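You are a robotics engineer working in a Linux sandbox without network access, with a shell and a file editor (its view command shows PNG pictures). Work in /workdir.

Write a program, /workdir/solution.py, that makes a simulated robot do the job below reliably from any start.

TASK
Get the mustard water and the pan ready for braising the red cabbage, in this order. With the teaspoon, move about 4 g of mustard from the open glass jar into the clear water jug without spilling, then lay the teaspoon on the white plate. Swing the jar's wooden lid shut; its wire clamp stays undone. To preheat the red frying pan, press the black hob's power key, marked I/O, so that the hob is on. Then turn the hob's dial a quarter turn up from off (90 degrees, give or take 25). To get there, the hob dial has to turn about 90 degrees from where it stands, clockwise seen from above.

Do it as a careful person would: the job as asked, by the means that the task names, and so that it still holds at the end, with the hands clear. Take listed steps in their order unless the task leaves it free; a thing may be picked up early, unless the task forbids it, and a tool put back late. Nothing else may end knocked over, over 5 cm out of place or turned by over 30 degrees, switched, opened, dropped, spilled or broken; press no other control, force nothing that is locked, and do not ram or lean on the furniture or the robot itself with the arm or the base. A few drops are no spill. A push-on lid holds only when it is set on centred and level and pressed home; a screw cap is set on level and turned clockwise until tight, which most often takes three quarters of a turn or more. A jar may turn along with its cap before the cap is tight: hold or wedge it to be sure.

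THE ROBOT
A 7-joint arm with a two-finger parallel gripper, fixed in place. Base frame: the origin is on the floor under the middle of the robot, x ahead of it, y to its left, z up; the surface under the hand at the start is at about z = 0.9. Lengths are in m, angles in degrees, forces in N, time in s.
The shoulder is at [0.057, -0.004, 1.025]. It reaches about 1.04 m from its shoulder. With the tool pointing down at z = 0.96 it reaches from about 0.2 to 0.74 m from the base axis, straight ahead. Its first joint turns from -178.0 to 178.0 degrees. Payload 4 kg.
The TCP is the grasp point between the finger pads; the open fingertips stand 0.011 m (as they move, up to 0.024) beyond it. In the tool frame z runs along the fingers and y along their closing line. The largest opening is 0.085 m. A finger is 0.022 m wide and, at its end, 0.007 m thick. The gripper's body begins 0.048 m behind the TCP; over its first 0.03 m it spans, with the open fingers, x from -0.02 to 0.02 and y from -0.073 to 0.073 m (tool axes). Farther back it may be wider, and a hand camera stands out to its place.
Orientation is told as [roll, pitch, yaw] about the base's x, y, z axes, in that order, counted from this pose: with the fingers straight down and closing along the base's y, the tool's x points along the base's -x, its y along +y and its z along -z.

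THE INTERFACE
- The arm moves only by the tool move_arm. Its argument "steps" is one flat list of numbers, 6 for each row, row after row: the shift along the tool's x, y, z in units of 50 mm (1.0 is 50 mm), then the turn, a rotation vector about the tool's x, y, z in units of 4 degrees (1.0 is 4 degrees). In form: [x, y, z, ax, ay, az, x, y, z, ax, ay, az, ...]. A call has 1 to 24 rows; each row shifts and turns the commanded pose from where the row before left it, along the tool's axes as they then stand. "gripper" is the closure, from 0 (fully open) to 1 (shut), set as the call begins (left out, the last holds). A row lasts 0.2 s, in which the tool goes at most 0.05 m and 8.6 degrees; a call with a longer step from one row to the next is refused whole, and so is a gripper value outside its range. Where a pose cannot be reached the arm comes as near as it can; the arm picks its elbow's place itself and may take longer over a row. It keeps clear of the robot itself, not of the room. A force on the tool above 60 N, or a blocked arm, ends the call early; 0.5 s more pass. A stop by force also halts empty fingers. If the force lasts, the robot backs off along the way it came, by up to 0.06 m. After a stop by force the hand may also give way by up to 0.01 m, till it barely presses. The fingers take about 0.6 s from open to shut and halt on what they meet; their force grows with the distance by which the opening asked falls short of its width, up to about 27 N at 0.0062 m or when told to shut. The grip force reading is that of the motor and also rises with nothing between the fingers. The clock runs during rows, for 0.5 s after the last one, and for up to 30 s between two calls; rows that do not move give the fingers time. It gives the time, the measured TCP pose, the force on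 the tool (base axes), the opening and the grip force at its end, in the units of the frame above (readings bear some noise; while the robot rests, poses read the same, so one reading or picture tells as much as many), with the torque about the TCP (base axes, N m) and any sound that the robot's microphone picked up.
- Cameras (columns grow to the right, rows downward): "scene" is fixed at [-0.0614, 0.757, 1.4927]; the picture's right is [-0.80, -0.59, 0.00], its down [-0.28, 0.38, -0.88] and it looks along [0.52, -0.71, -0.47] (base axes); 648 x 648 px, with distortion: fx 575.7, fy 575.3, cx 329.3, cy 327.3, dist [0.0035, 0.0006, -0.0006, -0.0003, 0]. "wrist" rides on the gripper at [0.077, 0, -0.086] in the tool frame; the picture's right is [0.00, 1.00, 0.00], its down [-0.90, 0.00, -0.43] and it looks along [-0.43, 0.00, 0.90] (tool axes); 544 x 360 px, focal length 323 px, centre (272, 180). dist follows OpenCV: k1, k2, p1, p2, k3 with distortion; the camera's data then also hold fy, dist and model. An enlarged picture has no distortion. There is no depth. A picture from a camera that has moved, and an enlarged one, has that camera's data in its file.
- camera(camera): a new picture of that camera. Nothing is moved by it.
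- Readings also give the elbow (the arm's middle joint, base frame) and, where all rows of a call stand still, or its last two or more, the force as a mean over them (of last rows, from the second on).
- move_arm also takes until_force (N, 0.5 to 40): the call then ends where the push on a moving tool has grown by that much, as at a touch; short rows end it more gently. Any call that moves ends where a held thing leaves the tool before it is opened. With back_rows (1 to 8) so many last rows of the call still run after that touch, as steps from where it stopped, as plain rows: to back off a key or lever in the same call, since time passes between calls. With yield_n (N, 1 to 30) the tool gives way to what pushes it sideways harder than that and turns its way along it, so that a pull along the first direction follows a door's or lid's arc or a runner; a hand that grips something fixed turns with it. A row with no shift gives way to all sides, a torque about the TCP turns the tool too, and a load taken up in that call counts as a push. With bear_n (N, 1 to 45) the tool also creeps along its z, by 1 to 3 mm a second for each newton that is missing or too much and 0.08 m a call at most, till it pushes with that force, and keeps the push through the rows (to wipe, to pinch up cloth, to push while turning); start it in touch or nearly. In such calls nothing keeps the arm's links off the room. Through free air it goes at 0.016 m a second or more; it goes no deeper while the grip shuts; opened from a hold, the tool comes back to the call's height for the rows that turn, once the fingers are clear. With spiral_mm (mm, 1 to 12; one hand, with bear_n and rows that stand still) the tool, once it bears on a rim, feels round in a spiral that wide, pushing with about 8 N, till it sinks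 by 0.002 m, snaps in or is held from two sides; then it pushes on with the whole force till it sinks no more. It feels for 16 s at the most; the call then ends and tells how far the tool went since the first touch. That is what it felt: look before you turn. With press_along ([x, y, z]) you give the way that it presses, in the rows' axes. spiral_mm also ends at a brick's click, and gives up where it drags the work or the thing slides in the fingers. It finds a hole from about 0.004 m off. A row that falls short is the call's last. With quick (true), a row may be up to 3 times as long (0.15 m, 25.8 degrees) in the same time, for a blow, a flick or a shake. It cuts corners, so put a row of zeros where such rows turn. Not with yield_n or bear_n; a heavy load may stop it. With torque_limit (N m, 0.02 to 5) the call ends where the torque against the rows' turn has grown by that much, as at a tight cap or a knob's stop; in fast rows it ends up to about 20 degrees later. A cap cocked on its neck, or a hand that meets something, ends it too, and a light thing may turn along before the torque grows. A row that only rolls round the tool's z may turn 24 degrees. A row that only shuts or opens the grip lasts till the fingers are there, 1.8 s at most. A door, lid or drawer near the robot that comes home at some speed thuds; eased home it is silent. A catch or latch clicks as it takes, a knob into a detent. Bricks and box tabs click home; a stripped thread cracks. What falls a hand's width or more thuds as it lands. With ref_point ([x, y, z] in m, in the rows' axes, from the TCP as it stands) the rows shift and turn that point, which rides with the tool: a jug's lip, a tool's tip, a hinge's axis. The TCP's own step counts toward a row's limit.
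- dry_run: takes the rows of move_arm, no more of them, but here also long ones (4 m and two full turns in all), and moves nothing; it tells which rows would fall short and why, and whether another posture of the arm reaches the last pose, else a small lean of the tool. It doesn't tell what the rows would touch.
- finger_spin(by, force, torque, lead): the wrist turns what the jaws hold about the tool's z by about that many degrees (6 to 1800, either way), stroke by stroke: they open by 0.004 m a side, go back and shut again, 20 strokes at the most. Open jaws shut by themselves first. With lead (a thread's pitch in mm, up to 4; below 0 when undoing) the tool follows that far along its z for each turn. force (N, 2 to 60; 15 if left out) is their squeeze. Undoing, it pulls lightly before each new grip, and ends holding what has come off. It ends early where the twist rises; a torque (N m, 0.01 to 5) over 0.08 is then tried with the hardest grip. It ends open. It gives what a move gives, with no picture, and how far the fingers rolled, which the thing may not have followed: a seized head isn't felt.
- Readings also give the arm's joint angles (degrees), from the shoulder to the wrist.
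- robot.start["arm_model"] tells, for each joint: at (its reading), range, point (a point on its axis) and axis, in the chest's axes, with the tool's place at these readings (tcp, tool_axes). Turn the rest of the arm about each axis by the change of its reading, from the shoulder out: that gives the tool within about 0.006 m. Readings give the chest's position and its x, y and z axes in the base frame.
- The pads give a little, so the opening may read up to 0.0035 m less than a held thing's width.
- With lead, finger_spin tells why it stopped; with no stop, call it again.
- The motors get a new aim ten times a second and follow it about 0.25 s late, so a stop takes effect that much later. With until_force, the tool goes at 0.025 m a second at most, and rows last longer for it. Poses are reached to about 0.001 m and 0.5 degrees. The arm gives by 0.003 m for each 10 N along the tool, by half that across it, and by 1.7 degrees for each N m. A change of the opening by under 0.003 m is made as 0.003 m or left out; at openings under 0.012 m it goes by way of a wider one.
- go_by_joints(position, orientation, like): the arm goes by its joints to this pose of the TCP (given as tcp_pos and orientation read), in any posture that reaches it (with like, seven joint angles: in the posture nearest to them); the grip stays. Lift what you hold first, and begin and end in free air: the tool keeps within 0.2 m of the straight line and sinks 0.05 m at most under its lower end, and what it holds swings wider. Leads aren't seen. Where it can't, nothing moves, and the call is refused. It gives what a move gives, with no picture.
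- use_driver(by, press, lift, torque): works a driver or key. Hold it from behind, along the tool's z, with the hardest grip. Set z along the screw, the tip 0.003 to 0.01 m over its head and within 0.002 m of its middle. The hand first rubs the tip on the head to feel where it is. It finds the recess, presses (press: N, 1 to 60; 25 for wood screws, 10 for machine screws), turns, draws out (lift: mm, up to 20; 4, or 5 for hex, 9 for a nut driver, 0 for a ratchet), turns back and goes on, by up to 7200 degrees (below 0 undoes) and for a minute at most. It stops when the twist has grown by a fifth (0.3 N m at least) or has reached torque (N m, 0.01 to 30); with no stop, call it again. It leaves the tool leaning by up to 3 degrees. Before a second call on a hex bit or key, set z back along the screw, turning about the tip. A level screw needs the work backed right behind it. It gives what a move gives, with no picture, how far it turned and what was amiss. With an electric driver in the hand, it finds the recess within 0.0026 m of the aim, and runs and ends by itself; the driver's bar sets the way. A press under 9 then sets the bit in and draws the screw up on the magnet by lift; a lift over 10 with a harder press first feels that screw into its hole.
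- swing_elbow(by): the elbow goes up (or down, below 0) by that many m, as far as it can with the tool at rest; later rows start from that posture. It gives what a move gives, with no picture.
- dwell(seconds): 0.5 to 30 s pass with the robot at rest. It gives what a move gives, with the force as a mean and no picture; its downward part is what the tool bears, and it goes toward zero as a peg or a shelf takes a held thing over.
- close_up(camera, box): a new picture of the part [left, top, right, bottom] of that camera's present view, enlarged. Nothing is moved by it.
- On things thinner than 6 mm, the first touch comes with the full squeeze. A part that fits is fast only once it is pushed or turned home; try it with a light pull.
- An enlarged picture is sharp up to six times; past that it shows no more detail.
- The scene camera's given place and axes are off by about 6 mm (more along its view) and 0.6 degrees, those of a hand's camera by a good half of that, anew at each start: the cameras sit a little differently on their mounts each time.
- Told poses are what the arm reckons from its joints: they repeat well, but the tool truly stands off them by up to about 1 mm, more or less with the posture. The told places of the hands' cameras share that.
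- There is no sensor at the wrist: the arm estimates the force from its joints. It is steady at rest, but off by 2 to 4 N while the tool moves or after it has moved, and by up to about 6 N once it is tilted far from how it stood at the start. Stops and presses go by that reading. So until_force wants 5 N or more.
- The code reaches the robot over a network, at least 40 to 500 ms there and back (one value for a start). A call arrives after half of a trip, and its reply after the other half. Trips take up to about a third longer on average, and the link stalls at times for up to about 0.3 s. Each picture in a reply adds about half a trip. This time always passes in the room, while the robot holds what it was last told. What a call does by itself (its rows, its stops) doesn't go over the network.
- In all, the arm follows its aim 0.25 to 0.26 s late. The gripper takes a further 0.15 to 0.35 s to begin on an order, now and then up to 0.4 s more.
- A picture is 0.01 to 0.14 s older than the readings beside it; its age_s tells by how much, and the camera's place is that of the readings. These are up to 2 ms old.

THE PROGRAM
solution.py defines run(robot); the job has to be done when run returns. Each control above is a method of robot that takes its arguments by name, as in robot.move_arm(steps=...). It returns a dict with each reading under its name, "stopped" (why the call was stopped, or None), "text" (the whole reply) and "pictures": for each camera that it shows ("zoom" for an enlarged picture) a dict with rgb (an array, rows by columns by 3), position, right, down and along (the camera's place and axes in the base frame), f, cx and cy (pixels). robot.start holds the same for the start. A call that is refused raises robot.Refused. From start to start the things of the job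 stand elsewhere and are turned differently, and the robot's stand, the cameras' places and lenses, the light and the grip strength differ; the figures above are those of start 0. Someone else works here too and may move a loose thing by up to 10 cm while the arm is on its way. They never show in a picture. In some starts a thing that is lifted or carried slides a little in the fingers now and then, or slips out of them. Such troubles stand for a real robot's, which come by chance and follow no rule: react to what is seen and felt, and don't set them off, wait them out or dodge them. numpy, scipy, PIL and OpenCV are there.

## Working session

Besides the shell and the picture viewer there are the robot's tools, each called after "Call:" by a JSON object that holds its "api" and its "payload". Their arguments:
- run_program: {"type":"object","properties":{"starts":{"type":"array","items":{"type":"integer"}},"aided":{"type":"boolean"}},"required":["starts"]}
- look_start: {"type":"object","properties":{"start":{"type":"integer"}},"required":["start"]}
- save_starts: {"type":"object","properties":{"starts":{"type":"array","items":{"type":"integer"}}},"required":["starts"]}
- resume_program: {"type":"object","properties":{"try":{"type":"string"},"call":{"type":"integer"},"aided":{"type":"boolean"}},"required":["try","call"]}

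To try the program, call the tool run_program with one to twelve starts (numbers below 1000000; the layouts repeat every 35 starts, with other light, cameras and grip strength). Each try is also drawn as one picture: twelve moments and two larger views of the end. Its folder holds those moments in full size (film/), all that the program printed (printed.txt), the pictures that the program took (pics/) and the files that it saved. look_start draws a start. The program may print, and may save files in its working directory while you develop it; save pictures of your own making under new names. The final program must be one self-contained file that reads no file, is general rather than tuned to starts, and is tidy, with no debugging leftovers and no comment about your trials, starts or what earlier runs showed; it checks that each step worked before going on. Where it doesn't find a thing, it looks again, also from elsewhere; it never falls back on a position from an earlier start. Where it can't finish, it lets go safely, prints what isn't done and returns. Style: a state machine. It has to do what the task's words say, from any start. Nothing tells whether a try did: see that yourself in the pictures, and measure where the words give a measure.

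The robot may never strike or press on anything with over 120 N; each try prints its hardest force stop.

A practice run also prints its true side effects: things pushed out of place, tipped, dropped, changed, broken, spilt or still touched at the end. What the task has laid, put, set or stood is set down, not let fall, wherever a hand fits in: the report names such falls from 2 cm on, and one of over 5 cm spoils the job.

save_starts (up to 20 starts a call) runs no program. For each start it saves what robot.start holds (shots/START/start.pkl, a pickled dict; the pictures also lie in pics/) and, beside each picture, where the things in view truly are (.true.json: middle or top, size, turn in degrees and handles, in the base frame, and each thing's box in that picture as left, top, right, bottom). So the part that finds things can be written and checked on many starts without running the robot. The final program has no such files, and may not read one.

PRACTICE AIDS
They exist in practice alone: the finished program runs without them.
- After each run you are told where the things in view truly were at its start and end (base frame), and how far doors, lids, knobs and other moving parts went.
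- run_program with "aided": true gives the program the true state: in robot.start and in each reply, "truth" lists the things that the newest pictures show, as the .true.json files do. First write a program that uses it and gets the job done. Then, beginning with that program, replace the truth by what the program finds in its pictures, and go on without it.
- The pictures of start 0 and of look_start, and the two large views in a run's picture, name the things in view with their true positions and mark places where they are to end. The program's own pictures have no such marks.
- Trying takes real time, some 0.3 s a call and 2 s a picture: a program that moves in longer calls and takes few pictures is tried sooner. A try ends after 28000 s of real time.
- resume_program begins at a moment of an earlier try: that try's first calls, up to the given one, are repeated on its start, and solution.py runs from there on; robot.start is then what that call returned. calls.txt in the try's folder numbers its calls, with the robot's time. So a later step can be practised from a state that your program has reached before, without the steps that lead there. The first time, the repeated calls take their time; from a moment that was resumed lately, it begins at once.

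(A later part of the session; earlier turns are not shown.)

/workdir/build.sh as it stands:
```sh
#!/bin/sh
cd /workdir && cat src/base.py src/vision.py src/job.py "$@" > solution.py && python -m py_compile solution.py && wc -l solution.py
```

```bash
cd /workdir && ls runs/043_start712 | grep -v pkl; sed -n 120,190p runs/043_start712/log.txt | cut -c1-200; cat runs/043_start712/printed.txt
```

```text
calls.txt
film
film.png
log.txt
pics
printed.txt
solution.py
  pic 30_take_spoon 0.08
  fit_held_spoon 0.67 [0.4065 0.1051 0.9475] -73.1 err [ 0.6 -0.4 -1.3] -0.1 hold [26.6  0.6 75.5] pitch 0.9 corner -63.3 (0.6s)
STATE reach_jar t 207.9
    move t 211.6 [0.3836, 0.1798, 1.17] q [66, 20, 3, 84, 46, 107, -145] w 0.0071 F [0.5, 1.3, -1.7]  
    move t 215.4 [0.5973, 0.1561, 1.1576] q [17, 18, -6, 67, 12, 72, -30] w 0.0071 F [-2.3, -0.5, 0.8]  
  pic 31_reach_jar 0.08
  fit_held_spoon 0.54 [0.6508 0.1508 1.0994] -6.2 err [ 0.5 -0.1 -1.1] -0.2 hold [26.7  0.5 74.6] pitch 37.1 corner -62.7 (0.6s)
  pic 32_reach_jar 0.16
  fit_jar 0.45 [0.6504 0.1509 1.013 ] -75.5 err [ 0.4 -0.1] 0.0  (0.0s)
STATE scoop t 215.4
    move t 218.3 [0.5977, 0.1553, 1.107] q [16, 19, -5, 76, 11, 64, -31] w 0.0071 F [-2.4, -0.1, -0.6]  
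  pic 33_scoop 0.08
  fit_held_spoon 0.61 [0.6503 0.1508 1.0478] -5.8 err [ 0.5 -0.1 -1. ] 0.2 hold [26.8  0.4 74.7] pitch 38.0 corner -62.8 (0.6s)
  pic 34_scoop 0.16
  fit_jar 0.75 [0.6507 0.1507 1.013 ] -75.5 err [ 0.7 -0.3] 0.0  (0.0s)
    move t 222.7 [0.6082, 0.1547, 1.0544] q [15, 24, -6, 76, 9, 63, -29] w 0.0071 F [-0.7, -1.6, 0.7]  
    dwel t 225.9 [0.6083, 0.1547, 1.0547] q [15, 24, -6, 76, 9, 63, -29] w 0.0071 F [-0.7, -1.6, 1.1]  
    move t 230.5 [0.5724, 0.1576, 1.059] q [44, 10, 9, 124, 101, 32, -129] w 0.0071 F [-1.6, 0.3, 0.2]  
    dwel t 232.2 [0.5726, 0.1575, 1.0591] q [44, 10, 9, 124, 101, 32, -128] w 0.0071 F [-1.5, 0.2, 0.2]  
  pic 35_scoop 0.08
  fit_held_spoon 0.65 [0.6501 0.1511 1.042 ] -4.9 err [ 1.7  0.2 -0.3] 0.1 hold [24.6  0.1 75.7] pitch 1.8 corner -62.4 (0.6s)
  mustard_in_bowl 3.434165435798997
STATE scoop t 232.2
    move t 236.0 [0.5983, 0.155, 1.1086] q [13, 18, -10, 77, 15, 63, -34] w 0.0071 F [-1.3, -0.7, -0.2]  
  pic 36_scoop 0.08
  fit_held_spoon 0.53 [0.6512 0.1501 1.0501] -5.6 err [ 1.4  0.2 -0.7] 0.4 hold [25.2  0.1 74.8] pitch 36.4 corner -62.1 (0.7s)
  pic 37_scoop 0.16
  fit_jar 0.66 [0.6509 0.151  1.013 ] -75.5 err [0.9 0. ] 0.0  (0.0s)
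    move t 238.4 [0.5999, 0.1561, 1.1078] q [13, 20, -11, 74, 15, 66, -34] w 0.0071 F [-0.4, -0.4, -0.2]  
    move t 241.5 [0.6099, 0.1548, 1.0542] q [12, 25, -10, 75, 13, 64, -32] w 0.0071 F [-1.0, -0.2, 2.3]  
    dwel t 244.7 [0.6098, 0.1548, 1.0543] q [12, 25, -10, 75, 13, 64, -32] w 0.0071 F [-1.2, -0.1, 2.2]  
    move t 249.1 [0.5729, 0.1583, 1.0604] q [40, 11, 4, 123, 99, 34, -127] w 0.0071 F [-2.6, -0.3, 0.8]  
    dwel t 250.8 [0.573, 0.1581, 1.0607] q [39, 11, 4, 123, 99, 34, -127] w 0.0071 F [-2.5, -0.3, 0.8]  
  pic 38_scoop 0.08
  fit_held_spoon 0.65 [0.6505 0.1508 1.0439] -5.5 err [ 1.2  0.7 -0.2] 0.5 hold [24.6  0.1 75.7] pitch 1.5 corner -62.5 (0.6s)
  mustard_in_bowl 3.157884822988153
STATE scoop t 250.8
    move t 254.6 [0.5992, 0.1567, 1.1084] q [11, 19, -15, 76, 17, 64, -36] w 0.0071 F [-1.6, 0.0, 1.1]  
  pic 39_scoop 0.08
  fit_held_spoon 0.53 [0.6514 0.1519 1.0478] -5.4 err [ 0.6  1.  -3. ] 0.6 hold [24.2 -0.  76.4] pitch 38.0 corner -62.9 (0.6s)
  pic 40_scoop 0.16
  fit_jar 0.74 [0.6509 0.1511 1.013 ] -75.5 err [0.9 0.1] 0.0  (0.0s)
    move t 256.9 [0.5984, 0.156, 1.108] q [11, 19, -15, 76, 17, 65, -35] w 0.0071 F [-1.1, 0.0, 0.6]  
    move t 260.1 [0.6089, 0.1555, 1.0565] q [10, 24, -14, 76, 16, 63, -35] w 0.0071 F [-1.1, 0.0, 0.8]  
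    dwel t 263.2 [0.6089, 0.1555, 1.0563] q [10, 24, -14, 76, 16, 63, -35] w 0.0071 F [-1.0, -0.2, 0.8]  
    move t 267.4 [0.5725, 0.1589, 1.0603] q [37, 12, 0, 123, 101, 37, -129] w 0.0071 F [-1.3, -1.0, 0.8]  
    dwel t 269.1 [0.5726, 0.1587, 1.0604] q [37, 12, 0, 123, 101, 37, -129] w 0.0071 F [-1.3, -1.0, 0.9]  
  pic 41_scoop 0.08
  fit_held_spoon 0.69 [0.6509 0.1504 1.0446] -6.1 err [ 1.6  0.4 -0.5] -0.1 hold [24.4  0.1 76.5] pitch -0.1 corner -63.1 (0.6s)
  mustard_in_bowl 3.4583423472782893
STATE carry t 269.1
    move t 275.8 [0.3892, -0.0038, 1.1021] q [45, 12, -1, 113, 51, 92, -134] w 0.0071 F [2.1, 1.8, -1.9]  
    move t 278.0 [0.3295, -0.0234, 1.103] q [44, 14, 2, 109, 41, 101, -142] w 0.0071 F [1.4, 1.4, -2.3]  
  pic 42_carry 0.08
  fit_held_spoon 0.70 [ 0.3283 -0.1022  1.087 ] -91.0 err [ 0.2 -0.6 -0.1] 0.0 hold [24.3  0.1 76.6] pitch 0.1 corner -63.2 (0.6s)
  pic 43_carry 
  fit_jug 0.70 [ 0.3244 -0.1019  1.045 ] 0.0 err [ 0.1 -0.6] 0.0  (0.1s)
STATE pour t 278.0
    move t 283.4 [0.3245, -0.097, 1.1141] q [13, -1, 46, 96, -11, 91, -58] w 0.0071 F [-1.8, -0.6, 0.0]  
    dwel t 287.2 [0.3246, -0.0971, 1.1149] q [13, -1, 46, 96, -10, 91, -58] w 0.0071 F [-1.2, -0.6, -0.2]  
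  pic 44_pour 0.08
  fit_held_spoon 0.66 [ 0.3248 -0.102   1.0347] -90.4 err [ 1.3  1.  -1.8] 1.6 hold [24.3  0.1 76.6] pitch 75.0 corner -63.1 (0.6s)
  mustard_in_bowl 0.0
    move t 290.8 [0.3248, -0.0519, 1.172] q [27, -6, 13, 92, 22, 98, -104] w 0.0071 F [0.3, 0.1, -1.6]  
STATE lay_spoon t 290.8
    move t 292.1 [0.3251, -0.0515, 1.2404] q [26, -4, 12, 78, 22, 109, -98] w 0.0071 F [0.0, -0.2, -1.7]  
    go_b t 301.3 [0.3343, -0.4353, 1.2406] q [-72, 22, 0, 47, -25, 100, 64] w 0.0071 F [-0.5, 0.2, 0.1]  
    move t 302.8 [0.335, -0.4344, 1.1687] q [-72, 20, 0, 64, -24, 87, 71] w 0.0071 F [-2.0, 0.1, 1.5]  
  pic 45_lay_spoon 0.08
  fit_held_spoon 0.80 [ 0.3903 -0.4341  1.1106] 0.2 err [ 0.3 -1.1 -1.5] 0.2 hold [24.3  0.1 76.4] pitch 34.9 corner -62.9 (0.6s)
  pic 46_lay_spoon 
All done.
```

```bash
cd /workdir && ./build.sh dev/hook.py
```

```text
1617 solution.py
```

Call:
{"api": "run_program", "payload": {"starts": [712,735,736,738,739,740,741,742,743,745,746,748], "aided": true}}

```text
start 712: the program ran to its end; ended at 441 s after 201 calls; force stops 0; side effects: none; picture: runs/044_start712/film.png
truly, at the start (base frame, m): teaspoon middle [0.382, 0.126, 0.907], turned -43.0 degrees; clip-top mustard jar middle [0.65, 0.151, 0.957], turned -76.0 degrees; water jug middle [0.339, -0.099, 0.972], turned 9.0 degrees; side plate middle [0.389, -0.435, 0.91], turned -120.0 degrees; wooden jar lid middle [0.67, 0.072, 1.022], turned to 125.0 degrees (shut 0.0, open 125.0); hob power key middle [0.587, -0.345, 0.952], slid to -0.0 (shut 0.0, open 0.002); hob dial middle [0.587, -0.535, 0.965], turned to 0.0 degrees (shut 0.0, open 235.0); silicone turner middle [0.647, -0.215, 0.908], turned -180.0 degrees
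truly, at the end (base frame, m): teaspoon middle [0.39, -0.435, 0.913], turned 10.0 degrees; clip-top mustard jar middle [0.65, 0.151, 0.957], turned -75.0 degrees; water jug middle [0.339, -0.099, 0.972], turned 9.0 degrees; side plate middle [0.389, -0.435, 0.91], turned -121.0 degrees; wooden jar lid middle [0.65, 0.15, 1.021], turned to -0.0 degrees (shut 0.0, open 125.0); hob power key middle [0.587, -0.345, 0.952], slid to -0.0 (shut 0.0, open 0.002); hob dial middle [0.587, -0.535, 0.965], turned to 90.1 degrees (shut 0.0, open 235.0); red frying pan middle [0.746, -0.539, 0.995], turned -108.0 degrees; glass hob middle [0.735, -0.45, 0.926], turned -90.0 degrees; silicone turner middle [0.647, -0.215, 0.908], turned -180.0 degrees; red cabbage shred middle [0.913, -0.209, 0.954], turned -123.0 degrees; red cabbage shred middle [0.904, -0.19, 0.945], turned 176.0 degrees; red cabbage shred middle [0.917, -0.209, 0.947], turned 32.0 degrees
truly, parts that move: wooden jar lid turns from 0 (shut) to 125 (open) degrees: 125 at the start, -0 to 125 on the way, -0 at the end; hob power key slides from 0 (shut) to 2 (open) mm: -0 at the start, -0 to 0.9 on the way, -0 at the end; hob dial turns from 0 (shut) to 235 (open) degrees: 0 at the start, 0 to 90.1 on the way, 90.1 at the end; wire clamp bow slides from 0 (shut) to 9 (open) mm: -0 at the start, -0 to -0 on the way, -0 at the end; wire clamp lever turns from 0 (shut) to 155 (open) degrees: 155 at the start, 152.4 to 155 on the way, 152.4 at the end; wire clamp loop turns from 0 (shut) to 235 (open) degrees: 235 at the start, 235 to 235 on the way, 235 at the end
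take_spoon: the arm did not get there: stopped in row 4: the held thing left the tool; the commanded pose is now the measured one
take_spoon: the arm did not get there: stopped in row 4: the held thing left the tool; the commanded pose is now the measured one
All done.

start 735: the program ran to its end; ended at 852 s after 333 calls; force stops 0; side effects: none; picture: runs/044_start735/film.png
truly, at the start (base frame, m): teaspoon middle [0.26, 0.294, 0.907], turned -101.0 degrees; clip-top mustard jar middle [0.65, 0.351, 0.957], turned -76.0 degrees; water jug middle [0.329, 0.067, 0.972], turned -115.0 degrees; side plate middle [0.344, -0.195, 0.91], turned 3.0 degrees; wooden jar lid middle [0.67, 0.272, 1.022], turned to 125.0 degrees (shut 0.0, open 125.0); hob power key middle [0.587, -0.145, 0.952], slid to -0.0 (shut 0.0, open 0.002); hob dial middle [0.587, -0.335, 0.965], turned to 0.0 degrees (shut 0.0, open 235.0); wire clamp lever middle [0.637, 0.401, 1.017], turned to 155.0 degrees (shut 0.0, open 155.0); wire clamp loop middle [0.634, 0.413, 1.006], turned to 235.0 degrees (shut 0.0, open 235.0); wire clamp bow middle [0.63, 0.427, 1.007], slid to -0.0 (shut 0.0, open 0.009); heap of mustard middle [0.595, 0.294, 0.927]; little mustard dish middle [0.595, 0.293, 0.918], turned -92.0 degrees; frankfurter sausage middle [0.65, 0.247, 0.927]; hot dog bun middle [0.656, 0.24, 0.931]; burlap cloth middle [0.664, 0.329, 0.901], its own corners [[0.467, 0.436, 0.901], [0.617, 0.109, 0.901], [0.862, 0.222, 0.901], [0.715, 0.55, 0.901]], 100% lying open
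truly, at the end (base frame, m): teaspoon middle [0.344, -0.193, 0.913], turned 61.0 degrees; clip-top mustard jar middle [0.65, 0.35, 0.957], turned -76.0 degrees; water jug middle [0.329, 0.067, 0.972], turned -115.0 degrees; side plate middle [0.344, -0.195, 0.91], turned 3.0 degrees; wooden jar lid middle [0.65, 0.349, 1.021], turned to -0.0 degrees (shut 0.0, open 125.0); hob power key middle [0.587, -0.145, 0.952], slid to -0.0 (shut 0.0, open 0.002); hob dial middle [0.587, -0.335, 0.965], turned to 89.9 degrees (shut 0.0, open 235.0); red frying pan middle [0.746, -0.339, 0.995], turned -108.0 degrees; glass hob middle [0.735, -0.25, 0.926], turned -90.0 degrees; silicone turner middle [0.647, -0.015, 0.908], turned 180.0 degrees; red cabbage shred middle [0.913, -0.009, 0.954], turned -123.0 degrees
truly, parts that move: wooden jar lid turns from 0 (shut) to 125 (open) degrees: 125 at the start, -0 to 125 on the way, -0 at the end; hob power key slides from 0 (shut) to 2 (open) mm: -0 at the start, -0 to 0.9 on the way, -0 at the end; hob dial turns from 0 (shut) to 235 (open) degrees: 0 at the start, 0 to 90 on the way, 89.9 at the end; wire clamp lever turns from 0 (shut) to 155 (open) degrees: 155 at the start, 153.4 to 155 on the way, 153.4 at the end; wire clamp loop turns from 0 (shut) to 235 (open) degrees: 235 at the start, 235 to 235 on the way, 235 at the end; wire clamp bow slides from 0 (shut) to 9 (open) mm: -0 at the start, -0 to -0 on the way, -0 at the end
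reach_jar: the arm did not get there: stopped in row 8: the held thing left the tool; the commanded pose is now the measured one
turn_spoon: the teaspoon is not where it was
turn_spoon: the teaspoon is not where it was
take_spoon: the teaspoon is nowhere to be seen
turn_spoon: the fingers missed the teaspoon
flip_spoon: the arm did not get there: stopped in row 8: the held thing left the tool; the commanded pose is now the measured one
All done.

start 736: the program ran to its end; ended at 241 s after 129 calls; force stops 0; side effects: none; picture: runs/044_start736/film.png
truly, at the start (base frame, m): teaspoon middle [0.329, 0.429, 0.907], turned 22.0 degrees; clip-top mustard jar middle [0.65, 0.351, 0.957], turned -76.0 degrees; water jug middle [0.32, 0.128, 0.972], turned -171.0 degrees; side plate middle [0.38, -0.205, 0.91], turned -172.0 degrees; wooden jar lid middle [0.67, 0.272, 1.022], turned to 125.0 degrees (shut 0.0, open 125.0); hob power key middle [0.587, -0.145, 0.952], slid to -0.0 (shut 0.0, open 0.002); hob dial middle [0.587, -0.335, 0.965], turned to 0.0 degrees (shut 0.0, open 235.0); heap of mustard middle [0.595, 0.294, 0.927]; wire clamp lever middle [0.637, 0.401, 1.017], turned to 155.0 degrees (shut 0.0, open 155.0); little mustard dish middle [0.595, 0.293, 0.918], turned -92.0 degrees; wire clamp loop middle [0.634, 0.413, 1.006], turned to 235.0 degrees (shut 0.0, open 235.0); wire clamp bow middle [0.63, 0.427, 1.007], slid to -0.0 (shut 0.0, open 0.009)
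truly, at the end (base frame, m): teaspoon middle [0.38, -0.205, 0.913], turned 60.0 degrees; clip-top mustard jar middle [0.65, 0.351, 0.957], turned -76.0 degrees; water jug middle [0.32, 0.128, 0.972], turned -171.0 degrees; side plate middle [0.38, -0.205, 0.91], turned -172.0 degrees; wooden jar lid middle [0.65, 0.35, 1.021], turned to -0.0 degrees (shut 0.0, open 125.0); hob power key middle [0.587, -0.145, 0.952], slid to -0.0 (shut 0.0, open 0.002); hob dial middle [0.587, -0.335, 0.965], turned to 89.9 degrees (shut 0.0, open 235.0); red frying pan middle [0.746, -0.339, 0.995], turned -108.0 degrees; glass hob middle [0.735, -0.25, 0.926], turned -90.0 degrees; silicone turner middle [0.647, -0.015, 0.908], turned 180.0 degrees; linen drawer middle [0.406, -0.327, 0.768], slid to 0.0 (shut 0.0, open 0.34)
truly, parts that move: wooden jar lid turns from 0 (shut) to 125 (open) degrees: 125 at the start, -0 to 125 on the way, -0 at the end; hob power key slides from 0 (shut) to 2 (open) mm: -0 at the start, -0 to 0.9 on the way, -0 at the end; hob dial turns from 0 (shut) to 235 (open) degrees: 0 at the start, 0 to 89.9 on the way, 89.9 at the end; wire clamp lever turns from 0 (shut) to 155 (open) degrees: 155 at the start, 153.9 to 155 on the way, 153.9 at the end; wire clamp loop turns from 0 (shut) to 235 (open) degrees: 235 at the start, 235 to 235 on the way, 235 at the end; wire clamp bow slides from 0 (shut) to 9 (open) mm: -0 at the start, -0 to -0 on the way, -0 at the end; utensil drawer slides from 0 (shut) to 340 (open) mm: 0 at the start, 0 to 0 on the way, 0 at the end; linen drawer slides from 0 (shut) to 340 (open) mm: 0 at the start, 0 to 0 on the way, 0 at the end
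All done.

start 738: the program ran to its end; ended at 233 s after 125 calls; force stops 0; side effects: none; picture: runs/044_start738/film.png
truly, at the start (base frame, m): teaspoon middle [0.283, 0.319, 0.907], turned 121.0 degrees; clip-top mustard jar middle [0.65, 0.351, 0.957], turned -76.0 degrees; water jug middle [0.344, 0.088, 0.972], turned -54.0 degrees; side plate middle [0.36, -0.311, 0.91], turned -38.0 degrees; wooden jar lid middle [0.67, 0.272, 1.022], turned to 125.0 degrees (shut 0.0, open 125.0); hob power key middle [0.587, -0.145, 0.952], slid to -0.0 (shut 0.0, open 0.002); hob dial middle [0.587, -0.335, 0.965], turned to 0.0 degrees (shut 0.0, open 235.0); linen drawer middle [0.406, -0.327, 0.768], slid to 0.0 (shut 0.0, open 0.34)
truly, at the end (base frame, m): teaspoon middle [0.359, -0.31, 0.913], turned 50.0 degrees; clip-top mustard jar middle [0.65, 0.351, 0.957], turned -76.0 degrees; water jug middle [0.344, 0.088, 0.972], turned -54.0 degrees; side plate middle [0.36, -0.311, 0.91], turned -38.0 degrees; wooden jar lid middle [0.65, 0.35, 1.021], turned to -0.0 degrees (shut 0.0, open 125.0); hob power key middle [0.587, -0.145, 0.952], slid to -0.0 (shut 0.0, open 0.002); hob dial middle [0.587, -0.335, 0.965], turned to 90.1 degrees (shut 0.0, open 235.0); red frying pan middle [0.746, -0.339, 0.995], turned -108.0 degrees; glass hob middle [0.735, -0.25, 0.926], turned -90.0 degrees; silicone turner middle [0.647, -0.015, 0.908], turned 180.0 degrees; linen drawer middle [0.406, -0.327, 0.768], slid to 0.0 (shut 0.0, open 0.34); red cabbage shred middle [0.913, -0.009, 0.954], turned -123.0 degrees
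truly, parts that move: wooden jar lid turns from 0 (shut) to 125 (open) degrees: 125 at the start, -0 to 125 on the way, -0 at the end; hob power key slides from 0 (shut) to 2 (open) mm: -0 at the start, -0 to 1 on the way, -0 at the end; hob dial turns from 0 (shut) to 235 (open) degrees: 0 at the start, 0 to 90.1 on the way, 90.1 at the end; linen drawer slides from 0 (shut) to 340 (open) mm: 0 at the start, 0 to 0 on the way, 0 at the end; wire clamp lever turns from 0 (shut) to 155 (open) degrees: 155 at the start, 153.1 to 155 on the way, 153.1 at the end; wire clamp bow slides from 0 (shut) to 9 (open) mm: -0 at the start, -0 to -0 on the way, -0 at the end; wire clamp loop turns from 0 (shut) to 235 (open) degrees: 235 at the start, 235 to 235 on the way, 235 at the end; utensil drawer slides from 0 (shut) to 340 (open) mm: 0 at the start, 0 to 0 on the way, 0 at the end
All done.

start 739: the program ran to its end; ended at 320 s after 169 calls; force stops 0; side effects: none; picture: runs/044_start739/film.png
truly, at the start (base frame, m): teaspoon middle [0.372, 0.604, 0.907], turned 148.0 degrees; clip-top mustard jar middle [0.65, 0.401, 0.957], turned -76.0 degrees; water jug middle [0.378, 0.202, 0.972], turned 1.0 degrees; side plate middle [0.4, -0.192, 0.91], turned -25.0 degrees; wooden jar lid middle [0.67, 0.322, 1.022], turned to 125.0 degrees (shut 0.0, open 125.0); hob power key middle [0.587, -0.095, 0.952], slid to -0.0 (shut 0.0, open 0.002); hob dial middle [0.587, -0.285, 0.965], turned to 0.0 degrees (shut 0.0, open 235.0); heap of mustard middle [0.595, 0.344, 0.927]; little mustard dish middle [0.595, 0.343, 0.918], turned -92.0 degrees; silicone turner middle [0.648, 0.035, 0.908], turned 180.0 degrees; hot dog bun middle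 [0.656, 0.29, 0.931]; frankfurter sausage middle [0.65, 0.297, 0.927]
truly, at the end (base frame, m): teaspoon middle [0.4, -0.19, 0.913], turned 71.0 degrees; clip-top mustard jar middle [0.65, 0.401, 0.957], turned -76.0 degrees; water jug middle [0.378, 0.202, 0.972], turned 1.0 degrees; side plate middle [0.4, -0.192, 0.91], turned -25.0 degrees; wooden jar lid middle [0.65, 0.4, 1.022], turned to -0.0 degrees (shut 0.0, open 125.0); hob power key middle [0.587, -0.095, 0.952], slid to -0.0 (shut 0.0, open 0.002); hob dial middle [0.587, -0.285, 0.965], turned to 90.0 degrees (shut 0.0, open 235.0); red frying pan middle [0.746, -0.289, 0.995], turned -108.0 degrees; glass hob middle [0.735, -0.2, 0.926], turned -90.0 degrees; silicone turner middle [0.648, 0.035, 0.908], turned 180.0 degrees
truly, parts that move: wooden jar lid turns from 0 (shut) to 125 (open) degrees: 125 at the start, -0 to 125 on the way, -0 at the end; hob power key slides from 0 (shut) to 2 (open) mm: -0 at the start, -0 to 0.9 on the way, -0 at the end; hob dial turns from 0 (shut) to 235 (open) degrees: 0 at the start, 0 to 90 on the way, 90 at the end; wire clamp lever turns from 0 (shut) to 155 (open) degrees: 155 at the start, 153.1 to 155 on the way, 153.1 at the end; wire clamp loop turns from 0 (shut) to 235 (open) degrees: 235 at the start, 235 to 235 on the way, 235 at the end; wire clamp bow slides from 0 (shut) to 9 (open) mm: -0 at the start, -0 to -0 on the way, -0 at the end
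reach_jar: the arm did not get there: stopped in row 7: the held thing left the tool; the commanded pose is now the measured one
All done.

start 740: the program ran to its end; ended at 289 s after 142 calls; force stops 0; side effects: none; picture: runs/044_start740/film.png
truly, at the start (base frame, m): teaspoon middle [0.416, 0.401, 0.907], turned -95.0 degrees; clip-top mustard jar middle [0.7, 0.351, 0.957], turned -76.0 degrees; water jug middle [0.352, 0.007, 0.972], turned 100.0 degrees; side plate middle [0.439, -0.278, 0.91], turned -144.0 degrees; wooden jar lid middle [0.72, 0.272, 1.022], turned to 125.0 degrees (shut 0.0, open 125.0); hob power key middle [0.637, -0.145, 0.952], slid to -0.0 (shut 0.0, open 0.002); hob dial middle [0.637, -0.335, 0.965], turned to 0.0 degrees (shut 0.0, open 235.0); heap of mustard middle [0.645, 0.294, 0.927]; little mustard dish middle [0.645, 0.293, 0.918], turned -92.0 degrees
truly, at the end (base frame, m): teaspoon middle [0.44, -0.277, 0.913], turned 40.0 degrees; clip-top mustard jar middle [0.7, 0.351, 0.957], turned -76.0 degrees; water jug middle [0.352, 0.007, 0.972], turned 100.0 degrees; side plate middle [0.439, -0.278, 0.91], turned -144.0 degrees; wooden jar lid middle [0.7, 0.35, 1.021], turned to -0.0 degrees (shut 0.0, open 125.0); hob power key middle [0.637, -0.145, 0.952], slid to -0.0 (shut 0.0, open 0.002); hob dial middle [0.637, -0.335, 0.965], turned to 89.6 degrees (shut 0.0, open 235.0); red frying pan middle [0.796, -0.339, 0.995], turned -108.0 degrees; glass hob middle [0.785, -0.25, 0.926], turned -90.0 degrees; silicone turner middle [0.697, -0.015, 0.908], turned 180.0 degrees; linen drawer middle [0.456, -0.327, 0.768], slid to 0.0 (shut 0.0, open 0.34); red cabbage shred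 middle [0.963, -0.009, 0.954], turned -123.0 degrees
truly, parts that move: wooden jar lid turns from 0 (shut) to 125 (open) degrees: 125 at the start, -0 to 125 on the way, -0 at the end; hob power key slides from 0 (shut) to 2 (open) mm: -0 at the start, -0 to 0.9 on the way, -0 at the end; hob dial turns from 0 (shut) to 235 (open) degrees: 0 at the start, 0 to 89.6 on the way, 89.6 at the end; wire clamp lever turns from 0 (shut) to 155 (open) degrees: 155 at the start, 153.2 to 155 on the way, 153.2 at the end; wire clamp loop turns from 0 (shut) to 235 (open) degrees: 235 at the start, 235 to 235 on the way, 235 at the end; wire clamp bow slides from 0 (shut) to 9 (open) mm: -0 at the start, -0 to -0 on the way, -0 at the end; utensil drawer slides from 0 (shut) to 340 (open) mm: 0 at the start, 0 to 0 on the way, 0 at the end; linen drawer slides from 0 (shut) to 340 (open) mm: 0 at the start, 0 to 0 on the way, 0 at the end
turn_spoon: the teaspoon is not where it was
All done.

start 741: the program ran to its end; ended at 345 s after 168 calls; force stops 0; side effects: none; picture: runs/044_start741/film.png
truly, at the start (base frame, m): teaspoon middle [0.299, 0.5, 0.907], turned -66.0 degrees; clip-top mustard jar middle [0.65, 0.401, 0.957], turned -76.0 degrees; water jug middle [0.318, 0.043, 0.972], turned -23.0 degrees; side plate middle [0.364, -0.321, 0.91], turned 33.0 degrees; wooden jar lid middle [0.67, 0.322, 1.022], turned to 125.0 degrees (shut 0.0, open 125.0); hob power key middle [0.587, -0.095, 0.952], slid to -0.0 (shut 0.0, open 0.002); hob dial middle [0.587, -0.285, 0.965], turned to 0.0 degrees (shut 0.0, open 235.0); heap of mustard middle [0.595, 0.344, 0.927]; little mustard dish middle [0.595, 0.343, 0.918], turned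 -92.0 degrees
truly, at the end (base frame, m): teaspoon middle [0.363, -0.32, 0.913], turned 50.0 degrees; clip-top mustard jar middle [0.65, 0.401, 0.957], turned -76.0 degrees; water jug middle [0.318, 0.043, 0.972], turned -23.0 degrees; side plate middle [0.364, -0.321, 0.91], turned 33.0 degrees; wooden jar lid middle [0.65, 0.4, 1.021], turned to -0.0 degrees (shut 0.0, open 125.0); hob power key middle [0.587, -0.095, 0.952], slid to -0.0 (shut 0.0, open 0.002); hob dial middle [0.587, -0.285, 0.965], turned to 89.3 degrees (shut 0.0, open 235.0); red frying pan middle [0.746, -0.289, 0.995], turned -108.0 degrees; glass hob middle [0.735, -0.2, 0.926], turned -90.0 degrees; silicone turner middle [0.647, 0.035, 0.908], turned -180.0 degrees
truly, parts that move: wooden jar lid turns from 0 (shut) to 125 (open) degrees: 125 at the start, -0 to 125 on the way, -0 at the end; hob power key slides from 0 (shut) to 2 (open) mm: -0 at the start, -0 to 1 on the way, -0 at the end; hob dial turns from 0 (shut) to 235 (open) degrees: 0 at the start, 0 to 89.3 on the way, 89.3 at the end; wire clamp lever turns from 0 (shut) to 155 (open) degrees: 155 at the start, 154 to 155 on the way, 154 at the end; wire clamp loop turns from 0 (shut) to 235 (open) degrees: 235 at the start, 235 to 235 on the way, 235 at the end; wire clamp bow slides from 0 (shut) to 9 (open) mm: -0 at the start, -0 to -0 on the way, -0 at the end
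turn_spoon: the arm did not get there: stopped in row 14: the held thing left the tool; the commanded pose is now the measured one
turn_spoon: the teaspoon is not where it was
turn_spoon: the arm did not get there: stopped in row 8: the held thing left the tool; the commanded pose is now the measured one
All done.

start 742: the program ran to its end; ended at 233 s after 126 calls; force stops 0; side effects: none; picture: runs/044_start742/film.png
truly, at the start (base frame, m): teaspoon middle [0.241, 0.399, 0.907], turned 85.0 degrees; clip-top mustard jar middle [0.65, 0.351, 0.957], turned -76.0 degrees; water jug middle [0.334, 0.111, 0.972], turned 121.0 degrees; side plate middle [0.362, -0.226, 0.91], turned 35.0 degrees; wooden jar lid middle [0.67, 0.272, 1.022], turned to 125.0 degrees (shut 0.0, open 125.0); hob power key middle [0.587, -0.145, 0.952], slid to -0.0 (shut 0.0, open 0.002); hob dial middle [0.587, -0.335, 0.965], turned to 0.0 degrees (shut 0.0, open 235.0); heap of mustard middle [0.595, 0.294, 0.927]; wire clamp lever middle [0.637, 0.401, 1.017], turned to 155.0 degrees (shut 0.0, open 155.0); little mustard dish middle [0.595, 0.293, 0.918], turned -92.0 degrees
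truly, at the end (base frame, m): teaspoon middle [0.363, -0.225, 0.913], turned 60.0 degrees; clip-top mustard jar middle [0.65, 0.351, 0.957], turned -76.0 degrees; water jug middle [0.334, 0.111, 0.972], turned 121.0 degrees; side plate middle [0.362, -0.226, 0.91], turned 35.0 degrees; wooden jar lid middle [0.65, 0.35, 1.022], turned to -0.0 degrees (shut 0.0, open 125.0); hob power key middle [0.587, -0.145, 0.952], slid to -0.0 (shut 0.0, open 0.002); hob dial middle [0.587, -0.335, 0.965], turned to 89.8 degrees (shut 0.0, open 235.0); red frying pan middle [0.746, -0.339, 0.995], turned -108.0 degrees; glass hob middle [0.735, -0.25, 0.926], turned -90.0 degrees; silicone turner middle [0.647, -0.015, 0.908], turned 180.0 degrees; red cabbage shred middle [0.913, -0.009, 0.954], turned -123.0 degrees
truly, parts that move: wooden jar lid turns from 0 (shut) to 125 (open) degrees: 125 at the start, -0 to 125 on the way, -0 at the end; hob power key slides from 0 (shut) to 2 (open) mm: -0 at the start, -0 to 0.8 on the way, -0 at the end; hob dial turns from 0 (shut) to 235 (open) degrees: 0 at the start, 0 to 89.8 on the way, 89.8 at the end; wire clamp lever turns from 0 (shut) to 155 (open) degrees: 155 at the start, 153.5 to 155 on the way, 153.5 at the end; wire clamp bow slides from 0 (shut) to 9 (open) mm: -0 at the start, -0 to -0 on the way, -0 at the end; wire clamp loop turns from 0 (shut) to 235 (open) degrees: 235 at the start, 235 to 235 on the way, 235 at the end
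All done.

start 743: the program ran to its end; ended at 256 s after 131 calls; force stops 0; side effects: none; picture: runs/044_start743/film.png
truly, at the start (base frame, m): teaspoon middle [0.232, 0.472, 0.907], turned 56.0 degrees; clip-top mustard jar middle [0.65, 0.401, 0.957], turned -76.0 degrees; water jug middle [0.346, 0.157, 0.972], turned 158.0 degrees; side plate middle [0.35, -0.187, 0.91], turned 99.0 degrees; wooden jar lid middle [0.67, 0.322, 1.022], turned to 125.0 degrees (shut 0.0, open 125.0); hob power key middle [0.587, -0.095, 0.952], slid to -0.0 (shut 0.0, open 0.002); hob dial middle [0.587, -0.285, 0.965], turned to 0.0 degrees (shut 0.0, open 235.0); linen drawer middle [0.406, -0.277, 0.768], slid to 0.0 (shut 0.0, open 0.34)
truly, at the end (base frame, m): teaspoon middle [0.349, -0.185, 0.913], turned 60.0 degrees; clip-top mustard jar middle [0.65, 0.401, 0.957], turned -76.0 degrees; water jug middle [0.346, 0.157, 0.972], turned 158.0 degrees; side plate middle [0.35, -0.187, 0.91], turned 99.0 degrees; wooden jar lid middle [0.65, 0.4, 1.021], turned to -0.0 degrees (shut 0.0, open 125.0); hob power key middle [0.587, -0.095, 0.952], slid to -0.0 (shut 0.0, open 0.002); hob dial middle [0.587, -0.285, 0.965], turned to 90.1 degrees (shut 0.0, open 235.0); red frying pan middle [0.746, -0.289, 0.995], turned -108.0 degrees; glass hob middle [0.735, -0.2, 0.926], turned -90.0 degrees; silicone turner middle [0.648, 0.035, 0.908], turned 180.0 degrees; linen drawer middle [0.406, -0.277, 0.768], slid to 0.0 (shut 0.0, open 0.34)
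truly, parts that move: wooden jar lid turns from 0 (shut) to 125 (open) degrees: 125 at the start, -0 to 125 on the way, -0 at the end; hob power key slides from 0 (shut) to 2 (open) mm: -0 at the start, -0 to 0.9 on the way, -0 at the end; hob dial turns from 0 (shut) to 235 (open) degrees: 0 at the start, 0 to 90.1 on the way, 90.1 at the end; linen drawer slides from 0 (shut) to 340 (open) mm: 0 at the start, 0 to 0 on the way, 0 at the end; wire clamp lever turns from 0 (shut) to 155 (open) degrees: 155 at the start, 153.5 to 155 on the way, 153.5 at the end; wire clamp loop turns from 0 (shut) to 235 (open) degrees: 235 at the start, 235 to 235 on the way, 235 at the end; wire clamp bow slides from 0 (shut) to 9 (open) mm: -0 at the start, -0 to -0 on the way, -0 at the end; utensil drawer slides from 0 (shut) to 340 (open) mm: 0 at the start, 0 to 0 on the way, 0 at the end
All done.

start 745: the program ran to its end; ended at 305 s after 131 calls; force stops 0; side effects: none; picture: runs/044_start745/film.png
truly, at the start (base frame, m): teaspoon middle [0.343, 0.405, 0.907], turned 142.0 degrees; clip-top mustard jar middle [0.65, 0.351, 0.957], turned -76.0 degrees; water jug middle [0.327, 0.206, 0.972], turned -13.0 degrees; side plate middle [0.393, -0.252, 0.91], turned 13.0 degrees; wooden jar lid middle [0.67, 0.272, 1.022], turned to 125.0 degrees (shut 0.0, open 125.0); hob power key middle [0.587, -0.145, 0.952], slid to -0.0 (shut 0.0, open 0.002); hob dial middle [0.587, -0.335, 0.965], turned to 0.0 degrees (shut 0.0, open 235.0); heap of mustard middle [0.595, 0.294, 0.927]; wire clamp lever middle [0.637, 0.401, 1.017], turned to 155.0 degrees (shut 0.0, open 155.0); little mustard dish middle [0.595, 0.293, 0.918], turned -92.0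 degrees; frankfurter sausage middle [0.65, 0.247, 0.927]; hot dog bun middle [0.656, 0.24, 0.931]; burlap cloth middle [0.664, 0.329, 0.901], its own corners [[0.467, 0.436, 0.901], [0.617, 0.109, 0.901], [0.862, 0.222, 0.901], [0.715, 0.55, 0.901]], 100% lying open; silicone turner middle [0.647, -0.015, 0.908], turned 180.0 degrees
truly, at the end (base frame, m): teaspoon middle [0.393, -0.252, 0.913], turned 60.0 degrees; clip-top mustard jar middle [0.65, 0.351, 0.957], turned -76.0 degrees; water jug middle [0.327, 0.206, 0.972], turned -13.0 degrees; side plate middle [0.393, -0.252, 0.91], turned 13.0 degrees; wooden jar lid middle [0.65, 0.35, 1.022], turned to -0.0 degrees (shut 0.0, open 125.0); hob power key middle [0.587, -0.145, 0.952], slid to -0.0 (shut 0.0, open 0.002); hob dial middle [0.587, -0.335, 0.965], turned to 90.4 degrees (shut 0.0, open 235.0); red frying pan middle [0.746, -0.339, 0.995], turned -108.0 degrees; glass hob middle [0.735, -0.25, 0.926], turned -90.0 degrees; silicone turner middle [0.647, -0.015, 0.908], turned 180.0 degrees; red cabbage shred middle [0.913, -0.009, 0.954], turned -123.0 degrees
truly, parts that move: wooden jar lid turns from 0 (shut) to 125 (open) degrees: 125 at the start, -0 to 125 on the way, -0 at the end; hob power key slides from 0 (shut) to 2 (open) mm: -0 at the start, -0 to 1 on the way, -0 at the end; hob dial turns from 0 (shut) to 235 (open) degrees: 0 at the start, 0 to 90.4 on the way, 90.4 at the end; wire clamp lever turns from 0 (shut) to 155 (open) degrees: 155 at the start, 153.8 to 155 on the way, 153.8 at the end; wire clamp bow slides from 0 (shut) to 9 (open) mm: -0 at the start, -0 to -0 on the way, -0 at the end; wire clamp loop turns from 0 (shut) to 235 (open) degrees: 235 at the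 start, 235 to 235 on the way, 235 at the end
All done.

start 746: the program ran to its end; ended at 266 s after 111 calls; force stops 0; side effects: none; picture: runs/044_start746/film.png
truly, at the start (base frame, m): teaspoon middle [0.435, 0.257, 0.907], turned -21.0 degrees; clip-top mustard jar middle [0.7, 0.301, 0.957], turned -76.0 degrees; water jug middle [0.343, -0.015, 0.972], turned -101.0 degrees; side plate middle [0.437, -0.247, 0.91], turned -99.0 degrees; wooden jar lid middle [0.72, 0.222, 1.022], turned to 125.0 degrees (shut 0.0, open 125.0); hob power key middle [0.637, -0.195, 0.952], slid to -0.0 (shut 0.0, open 0.002); hob dial middle [0.637, -0.385, 0.965], turned to 0.0 degrees (shut 0.0, open 235.0); wire clamp lever middle [0.687, 0.351, 1.017], turned to 155.0 degrees (shut 0.0, open 155.0); wire clamp loop middle [0.684, 0.363, 1.006], turned to 235.0 degrees (shut 0.0, open 235.0); wire clamp bow middle [0.68, 0.377, 1.007], slid to -0.0 (shut 0.0, open 0.009); heap of mustard middle [0.645, 0.244, 0.927]; little mustard dish middle [0.645, 0.243, 0.918], turned -92.0 degrees; frankfurter sausage middle [0.7, 0.197, 0.927]; hot dog bun middle [0.706, 0.19, 0.931]; burlap cloth middle [0.714, 0.279, 0.901], its own corners [[0.517, 0.386, 0.901], [0.667, 0.059, 0.901], [0.912, 0.172, 0.901], [0.765, 0.5, 0.901]], 100% lying open
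truly, at the end (base frame, m): teaspoon middle [0.437, -0.248, 0.913], turned 59.0 degrees; clip-top mustard jar middle [0.7, 0.301, 0.957], turned -76.0 degrees; water jug middle [0.343, -0.015, 0.972], turned -101.0 degrees; side plate middle [0.437, -0.247, 0.91], turned -99.0 degrees; wooden jar lid middle [0.7, 0.3, 1.022], turned to -0.0 degrees (shut 0.0, open 125.0); hob power key middle [0.637, -0.195, 0.952], slid to -0.0 (shut 0.0, open 0.002); hob dial middle [0.637, -0.385, 0.965], turned to 89.2 degrees (shut 0.0, open 235.0); red frying pan middle [0.796, -0.389, 0.995], turned -108.0 degrees; glass hob middle [0.785, -0.3, 0.926], turned -90.0 degrees; silicone turner middle [0.697, -0.065, 0.908], turned 180.0 degrees
truly, parts that move: wooden jar lid turns from 0 (shut) to 125 (open) degrees: 125 at the start, -0 to 125 on the way, -0 at the end; hob power key slides from 0 (shut) to 2 (open) mm: -0 at the start, -0 to 0.9 on the way, -0 at the end; hob dial turns from 0 (shut) to 235 (open) degrees: 0 at the start, 0 to 89.2 on the way, 89.2 at the end; wire clamp lever turns from 0 (shut) to 155 (open) degrees: 155 at the start, 153.8 to 155 on the way, 153.8 at the end; wire clamp loop turns from 0 (shut) to 235 (open) degrees: 235 at the start, 235 to 235 on the way, 235 at the end; wire clamp bow slides from 0 (shut) to 9 (open) mm: -0 at the start, -0 to -0 on the way, -0 at the end
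All done.

start 748: the program ran to its end; ended at 300 s after 130 calls; force stops 0; side effects: none; picture: runs/044_start748/film.png
truly, at the start (base frame, m): teaspoon middle [0.442, 0.438, 0.907], turned 131.0 degrees; clip-top mustard jar middle [0.7, 0.451, 0.957], turned -76.0 degrees; water jug middle [0.344, 0.25, 0.972], turned -99.0 degrees; side plate middle [0.472, -0.204, 0.91], turned -84.0 degrees; wooden jar lid middle [0.72, 0.372, 1.022], turned to 125.0 degrees (shut 0.0, open 125.0); hob power key middle [0.637, -0.045, 0.952], slid to -0.0 (shut 0.0, open 0.002); hob dial middle [0.637, -0.235, 0.965], turned to 0.0 degrees (shut 0.0, open 235.0); silicone turner middle [0.698, 0.085, 0.908], turned 180.0 degrees
truly, at the end (base frame, m): teaspoon middle [0.47, -0.205, 0.913], turned 60.0 degrees; clip-top mustard jar middle [0.7, 0.451, 0.957], turned -76.0 degrees; water jug middle [0.344, 0.25, 0.972], turned -99.0 degrees; side plate middle [0.472, -0.204, 0.91], turned -84.0 degrees; wooden jar lid middle [0.7, 0.45, 1.021], turned to -0.0 degrees (shut 0.0, open 125.0); hob power key middle [0.637, -0.045, 0.952], slid to -0.0 (shut 0.0, open 0.002); hob dial middle [0.637, -0.235, 0.965], turned to 90.9 degrees (shut 0.0, open 235.0); red frying pan middle [0.796, -0.239, 0.995], turned -108.0 degrees; glass hob middle [0.785, -0.15, 0.926], turned -90.0 degrees; silicone turner middle [0.698, 0.085, 0.908], turned 180.0 degrees
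truly, parts that move: wooden jar lid turns from 0 (shut) to 125 (open) degrees: 125 at the start, -0 to 125 on the way, -0 at the end; hob power key slides from 0 (shut) to 2 (open) mm: -0 at the start, -0 to 0.9 on the way, -0 at the end; hob dial turns from 0 (shut) to 235 (open) degrees: 0 at the start, 0 to 90.9 on the way, 90.9 at the end; wire clamp lever turns from 0 (shut) to 155 (open) degrees: 155 at the start, 154.2 to 155 on the way, 154.2 at the end; wire clamp loop turns from 0 (shut) to 235 (open) degrees: 235 at the start, 235 to 235 on the way, 235 at the end; wire clamp bow slides from 0 (shut) to 9 (open) mm: -0 at the start, -0 to -0 on the way, -0 at the end
All done.
```

```bash
cd /workdir; python dev/summ.py 044 | grep -v REFUSED | cut -c1-220
```

```text
044_start712 LTUT!T!TRSSSCPYyJjhKhDh 3.4 0.0 3.7 0.0 d-8 d90 corner -64..-61 joints 8
    s:spoon 0.30/871 s:jar 0.65/2 s:jug 0.49/4 s:plate 0.69/3 s:panel 0.78/1 f:jug 0.68/4 f:jar 0.36/1 open 0.73/1 f:spoon 0.00/872 f:held 0.51/3 f:shut 0.67/1 f:panel 0.65/1
      TROUBLE take_spoon Trouble('the arm did not get there: stopped in row 4: the held thing left the tool; the commanded pose is now the measure
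      TROUBLE take_spoon Trouble('the arm did not get there: stopped in row 4: the held thing left the tool; the commanded pose is now the measure
044_start735 LTUTR!TU!TU!T!TU!TUTF!TFTRSCPYyJjhKhDh 4.0 0.0 d-6 d90 corner -63..-51 joints 11
    s:spoon 0.21/1088 s:jar 0.72/3 s:jug 0.53/1 s:plate 0.63/3 s:panel 0.80/1 f:jug 0.88/2 f:jar 0.38/1 open 0.68/1 f:spoon 0.00/874 f:held 0.55/2 f:shut 0.61/1 f:panel 0.63/1
      TROUBLE reach_jar Trouble('the arm did not get there: stopped in row 8: the held thing left the tool; the commanded pose is now the measured
      TROUBLE turn_spoon Trouble('the teaspoon is not where it was')
      TROUBLE turn_spoon Trouble('the teaspoon is not where it was')
      TROUBLE take_spoon Trouble('the teaspoon is nowhere to be seen')
      TROUBLE turn_spoon Trouble('the fingers missed the teaspoon')
      TROUBLE flip_spoon Trouble('the arm did not get there: stopped in row 8: the held thing left the tool; the commanded pose is now the measure
044_start736 LTUTRSCPYyJjhKhDh 4.2 0.0 d-6 d90 corner -63..-57 joints 5
    s:spoon 0.50/3 s:jar 0.71/3 s:jug 0.52/2 s:plate 0.69/2 s:panel 0.80/1 f:jug 0.71/1 f:jar 0.38/1 open 0.69/0 f:spoon 0.39/1 f:held 0.55/2 f:shut 0.60/1 f:panel 0.61/1
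044_start738 LTUTRSCPYyJjhKhDh 3.7 0.0 d-6 d90 corner -63..-58 joints 3
    s:spoon 0.49/2 s:jar 0.72/3 s:jug 0.55/1 s:plate 0.70/2 s:panel 0.79/1 f:jug 0.83/1 f:jar 0.30/1 open 0.64/1 f:spoon 0.46/1 f:held 0.49/2 f:shut 0.57/1 f:panel 0.61/0
044_start739 LTUTR!TUTRSCPYyJjhKhDh 4.0 0.0 d-6 d90 corner -64..-45 joints 8
    s:spoon 0.53/6 s:jar 0.66/3 s:jug 0.51/2 s:plate 0.64/3 s:panel 0.82/1 f:jug 0.60/1 f:jar 0.30/2 open 0.71/1 f:spoon 0.45/2 f:held 0.45/2 f:shut 0.63/2 f:panel 0.61/0
      TROUBLE reach_jar Trouble('the arm did not get there: stopped in row 7: the held thing left the tool; the commanded pose is now the measured
044_start740 LTU!TUTRSCPYyJjhKhDh 4.1 0.0 d-6 d90 corner -63..-60 joints 5
    s:spoon 0.49/4 s:jar 0.72/2 s:jug 0.51/3 s:plate 0.70/2 s:panel 0.81/2 f:jug 0.84/2 f:jar 0.45/1 open 0.69/1 f:spoon 0.42/3 f:held 0.55/2 f:shut 0.63/2 f:panel 0.60/1
      TROUBLE turn_spoon Trouble('the teaspoon is not where it was')
044_start741 LTU!TU!TU!TUTRSCPYyJjhKhDh 4.1 0.0 d-6 d90 corner -63..-59 joints 4
    s:spoon 0.46/4 s:jar 0.69/2 s:jug 0.43/2 s:plate 0.65/3 s:panel 0.80/1 f:jug 0.62/1 f:jar 0.34/1 open 0.62/0 f:spoon 0.43/2 f:held 0.52/4 f:shut 0.62/0 f:panel 0.59/1
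      TROUBLE turn_spoon Trouble('the arm did not get there: stopped in row 14: the held thing left the tool; the commanded pose is now the measur
      TROUBLE turn_spoon Trouble('the teaspoon is not where it was')
      TROUBLE turn_spoon Trouble('the arm did not get there: stopped in row 8: the held thing left the tool; the commanded pose is now the measure
044_start742 LTUTRSCPYyJjhKhDh 4.1 0.0 d-6 d90 corner -64..-63 joints 3
    s:spoon 0.53/2 s:jar 0.69/3 s:jug 0.47/0 s:plate 0.67/2 s:panel 0.78/2 f:jug 0.81/1 f:jar 0.41/2 open 0.66/2 f:spoon 0.47/1 f:held 0.55/1 f:shut 0.65/2 f:panel 0.60/2
044_start743 LTUTRSCPYyJjhKhDh 4.0 0.0 d-8 d90 corner -64..-63 joints 5
    s:spoon 0.39/3 s:jar 0.69/3 s:jug 0.52/2 s:plate 0.73/4 s:panel 0.79/1 f:jug 0.79/3 f:jar 0.32/1 open 0.58/1 f:spoon 0.48/1 f:held 0.48/3 f:shut 0.67/1 f:panel 0.62/1
044_start745 LTUTRSCPYyJjhKhDh 4.2 0.0 d-6 d90 corner -64..-63 joints 6
    s:spoon 0.47/12 s:jar 0.72/3 s:jug 0.48/1 s:plate 0.67/3 s:panel 0.79/2 f:jug 0.74/1 f:jar 0.36/1 open 0.66/1 f:spoon 0.44/1 f:held 0.54/2 f:shut 0.58/2 f:panel 0.52/1
044_start746 LTRSCPYyJjhKhDh 3.7 0.0 d-6 d88 corner -64..-56 joints 5
    s:spoon 0.51/5 s:jar 0.77/2 s:jug 0.46/2 s:plate 0.66/2 s:panel 0.81/2 f:jug 0.77/1 f:jar 0.39/1 open 0.72/0 f:spoon 0.48/1 f:held 0.51/3 f:shut 0.65/1 f:panel 0.63/0
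044_start748 LTUTRSCPYyJjhKhDh 4.0 0.0 d-6 d90 corner -63..-62 joints 6
    s:spoon 0.47/7 s:jar 0.67/3 s:jug 0.75/1 s:plate 0.73/2 s:panel 0.79/1 f:jug 0.68/1 f:jar 0.40/1 open 0.68/1 f:spoon 0.43/0 f:held 0.47/2 f:shut 0.62/2 f:panel 0.62/1
```

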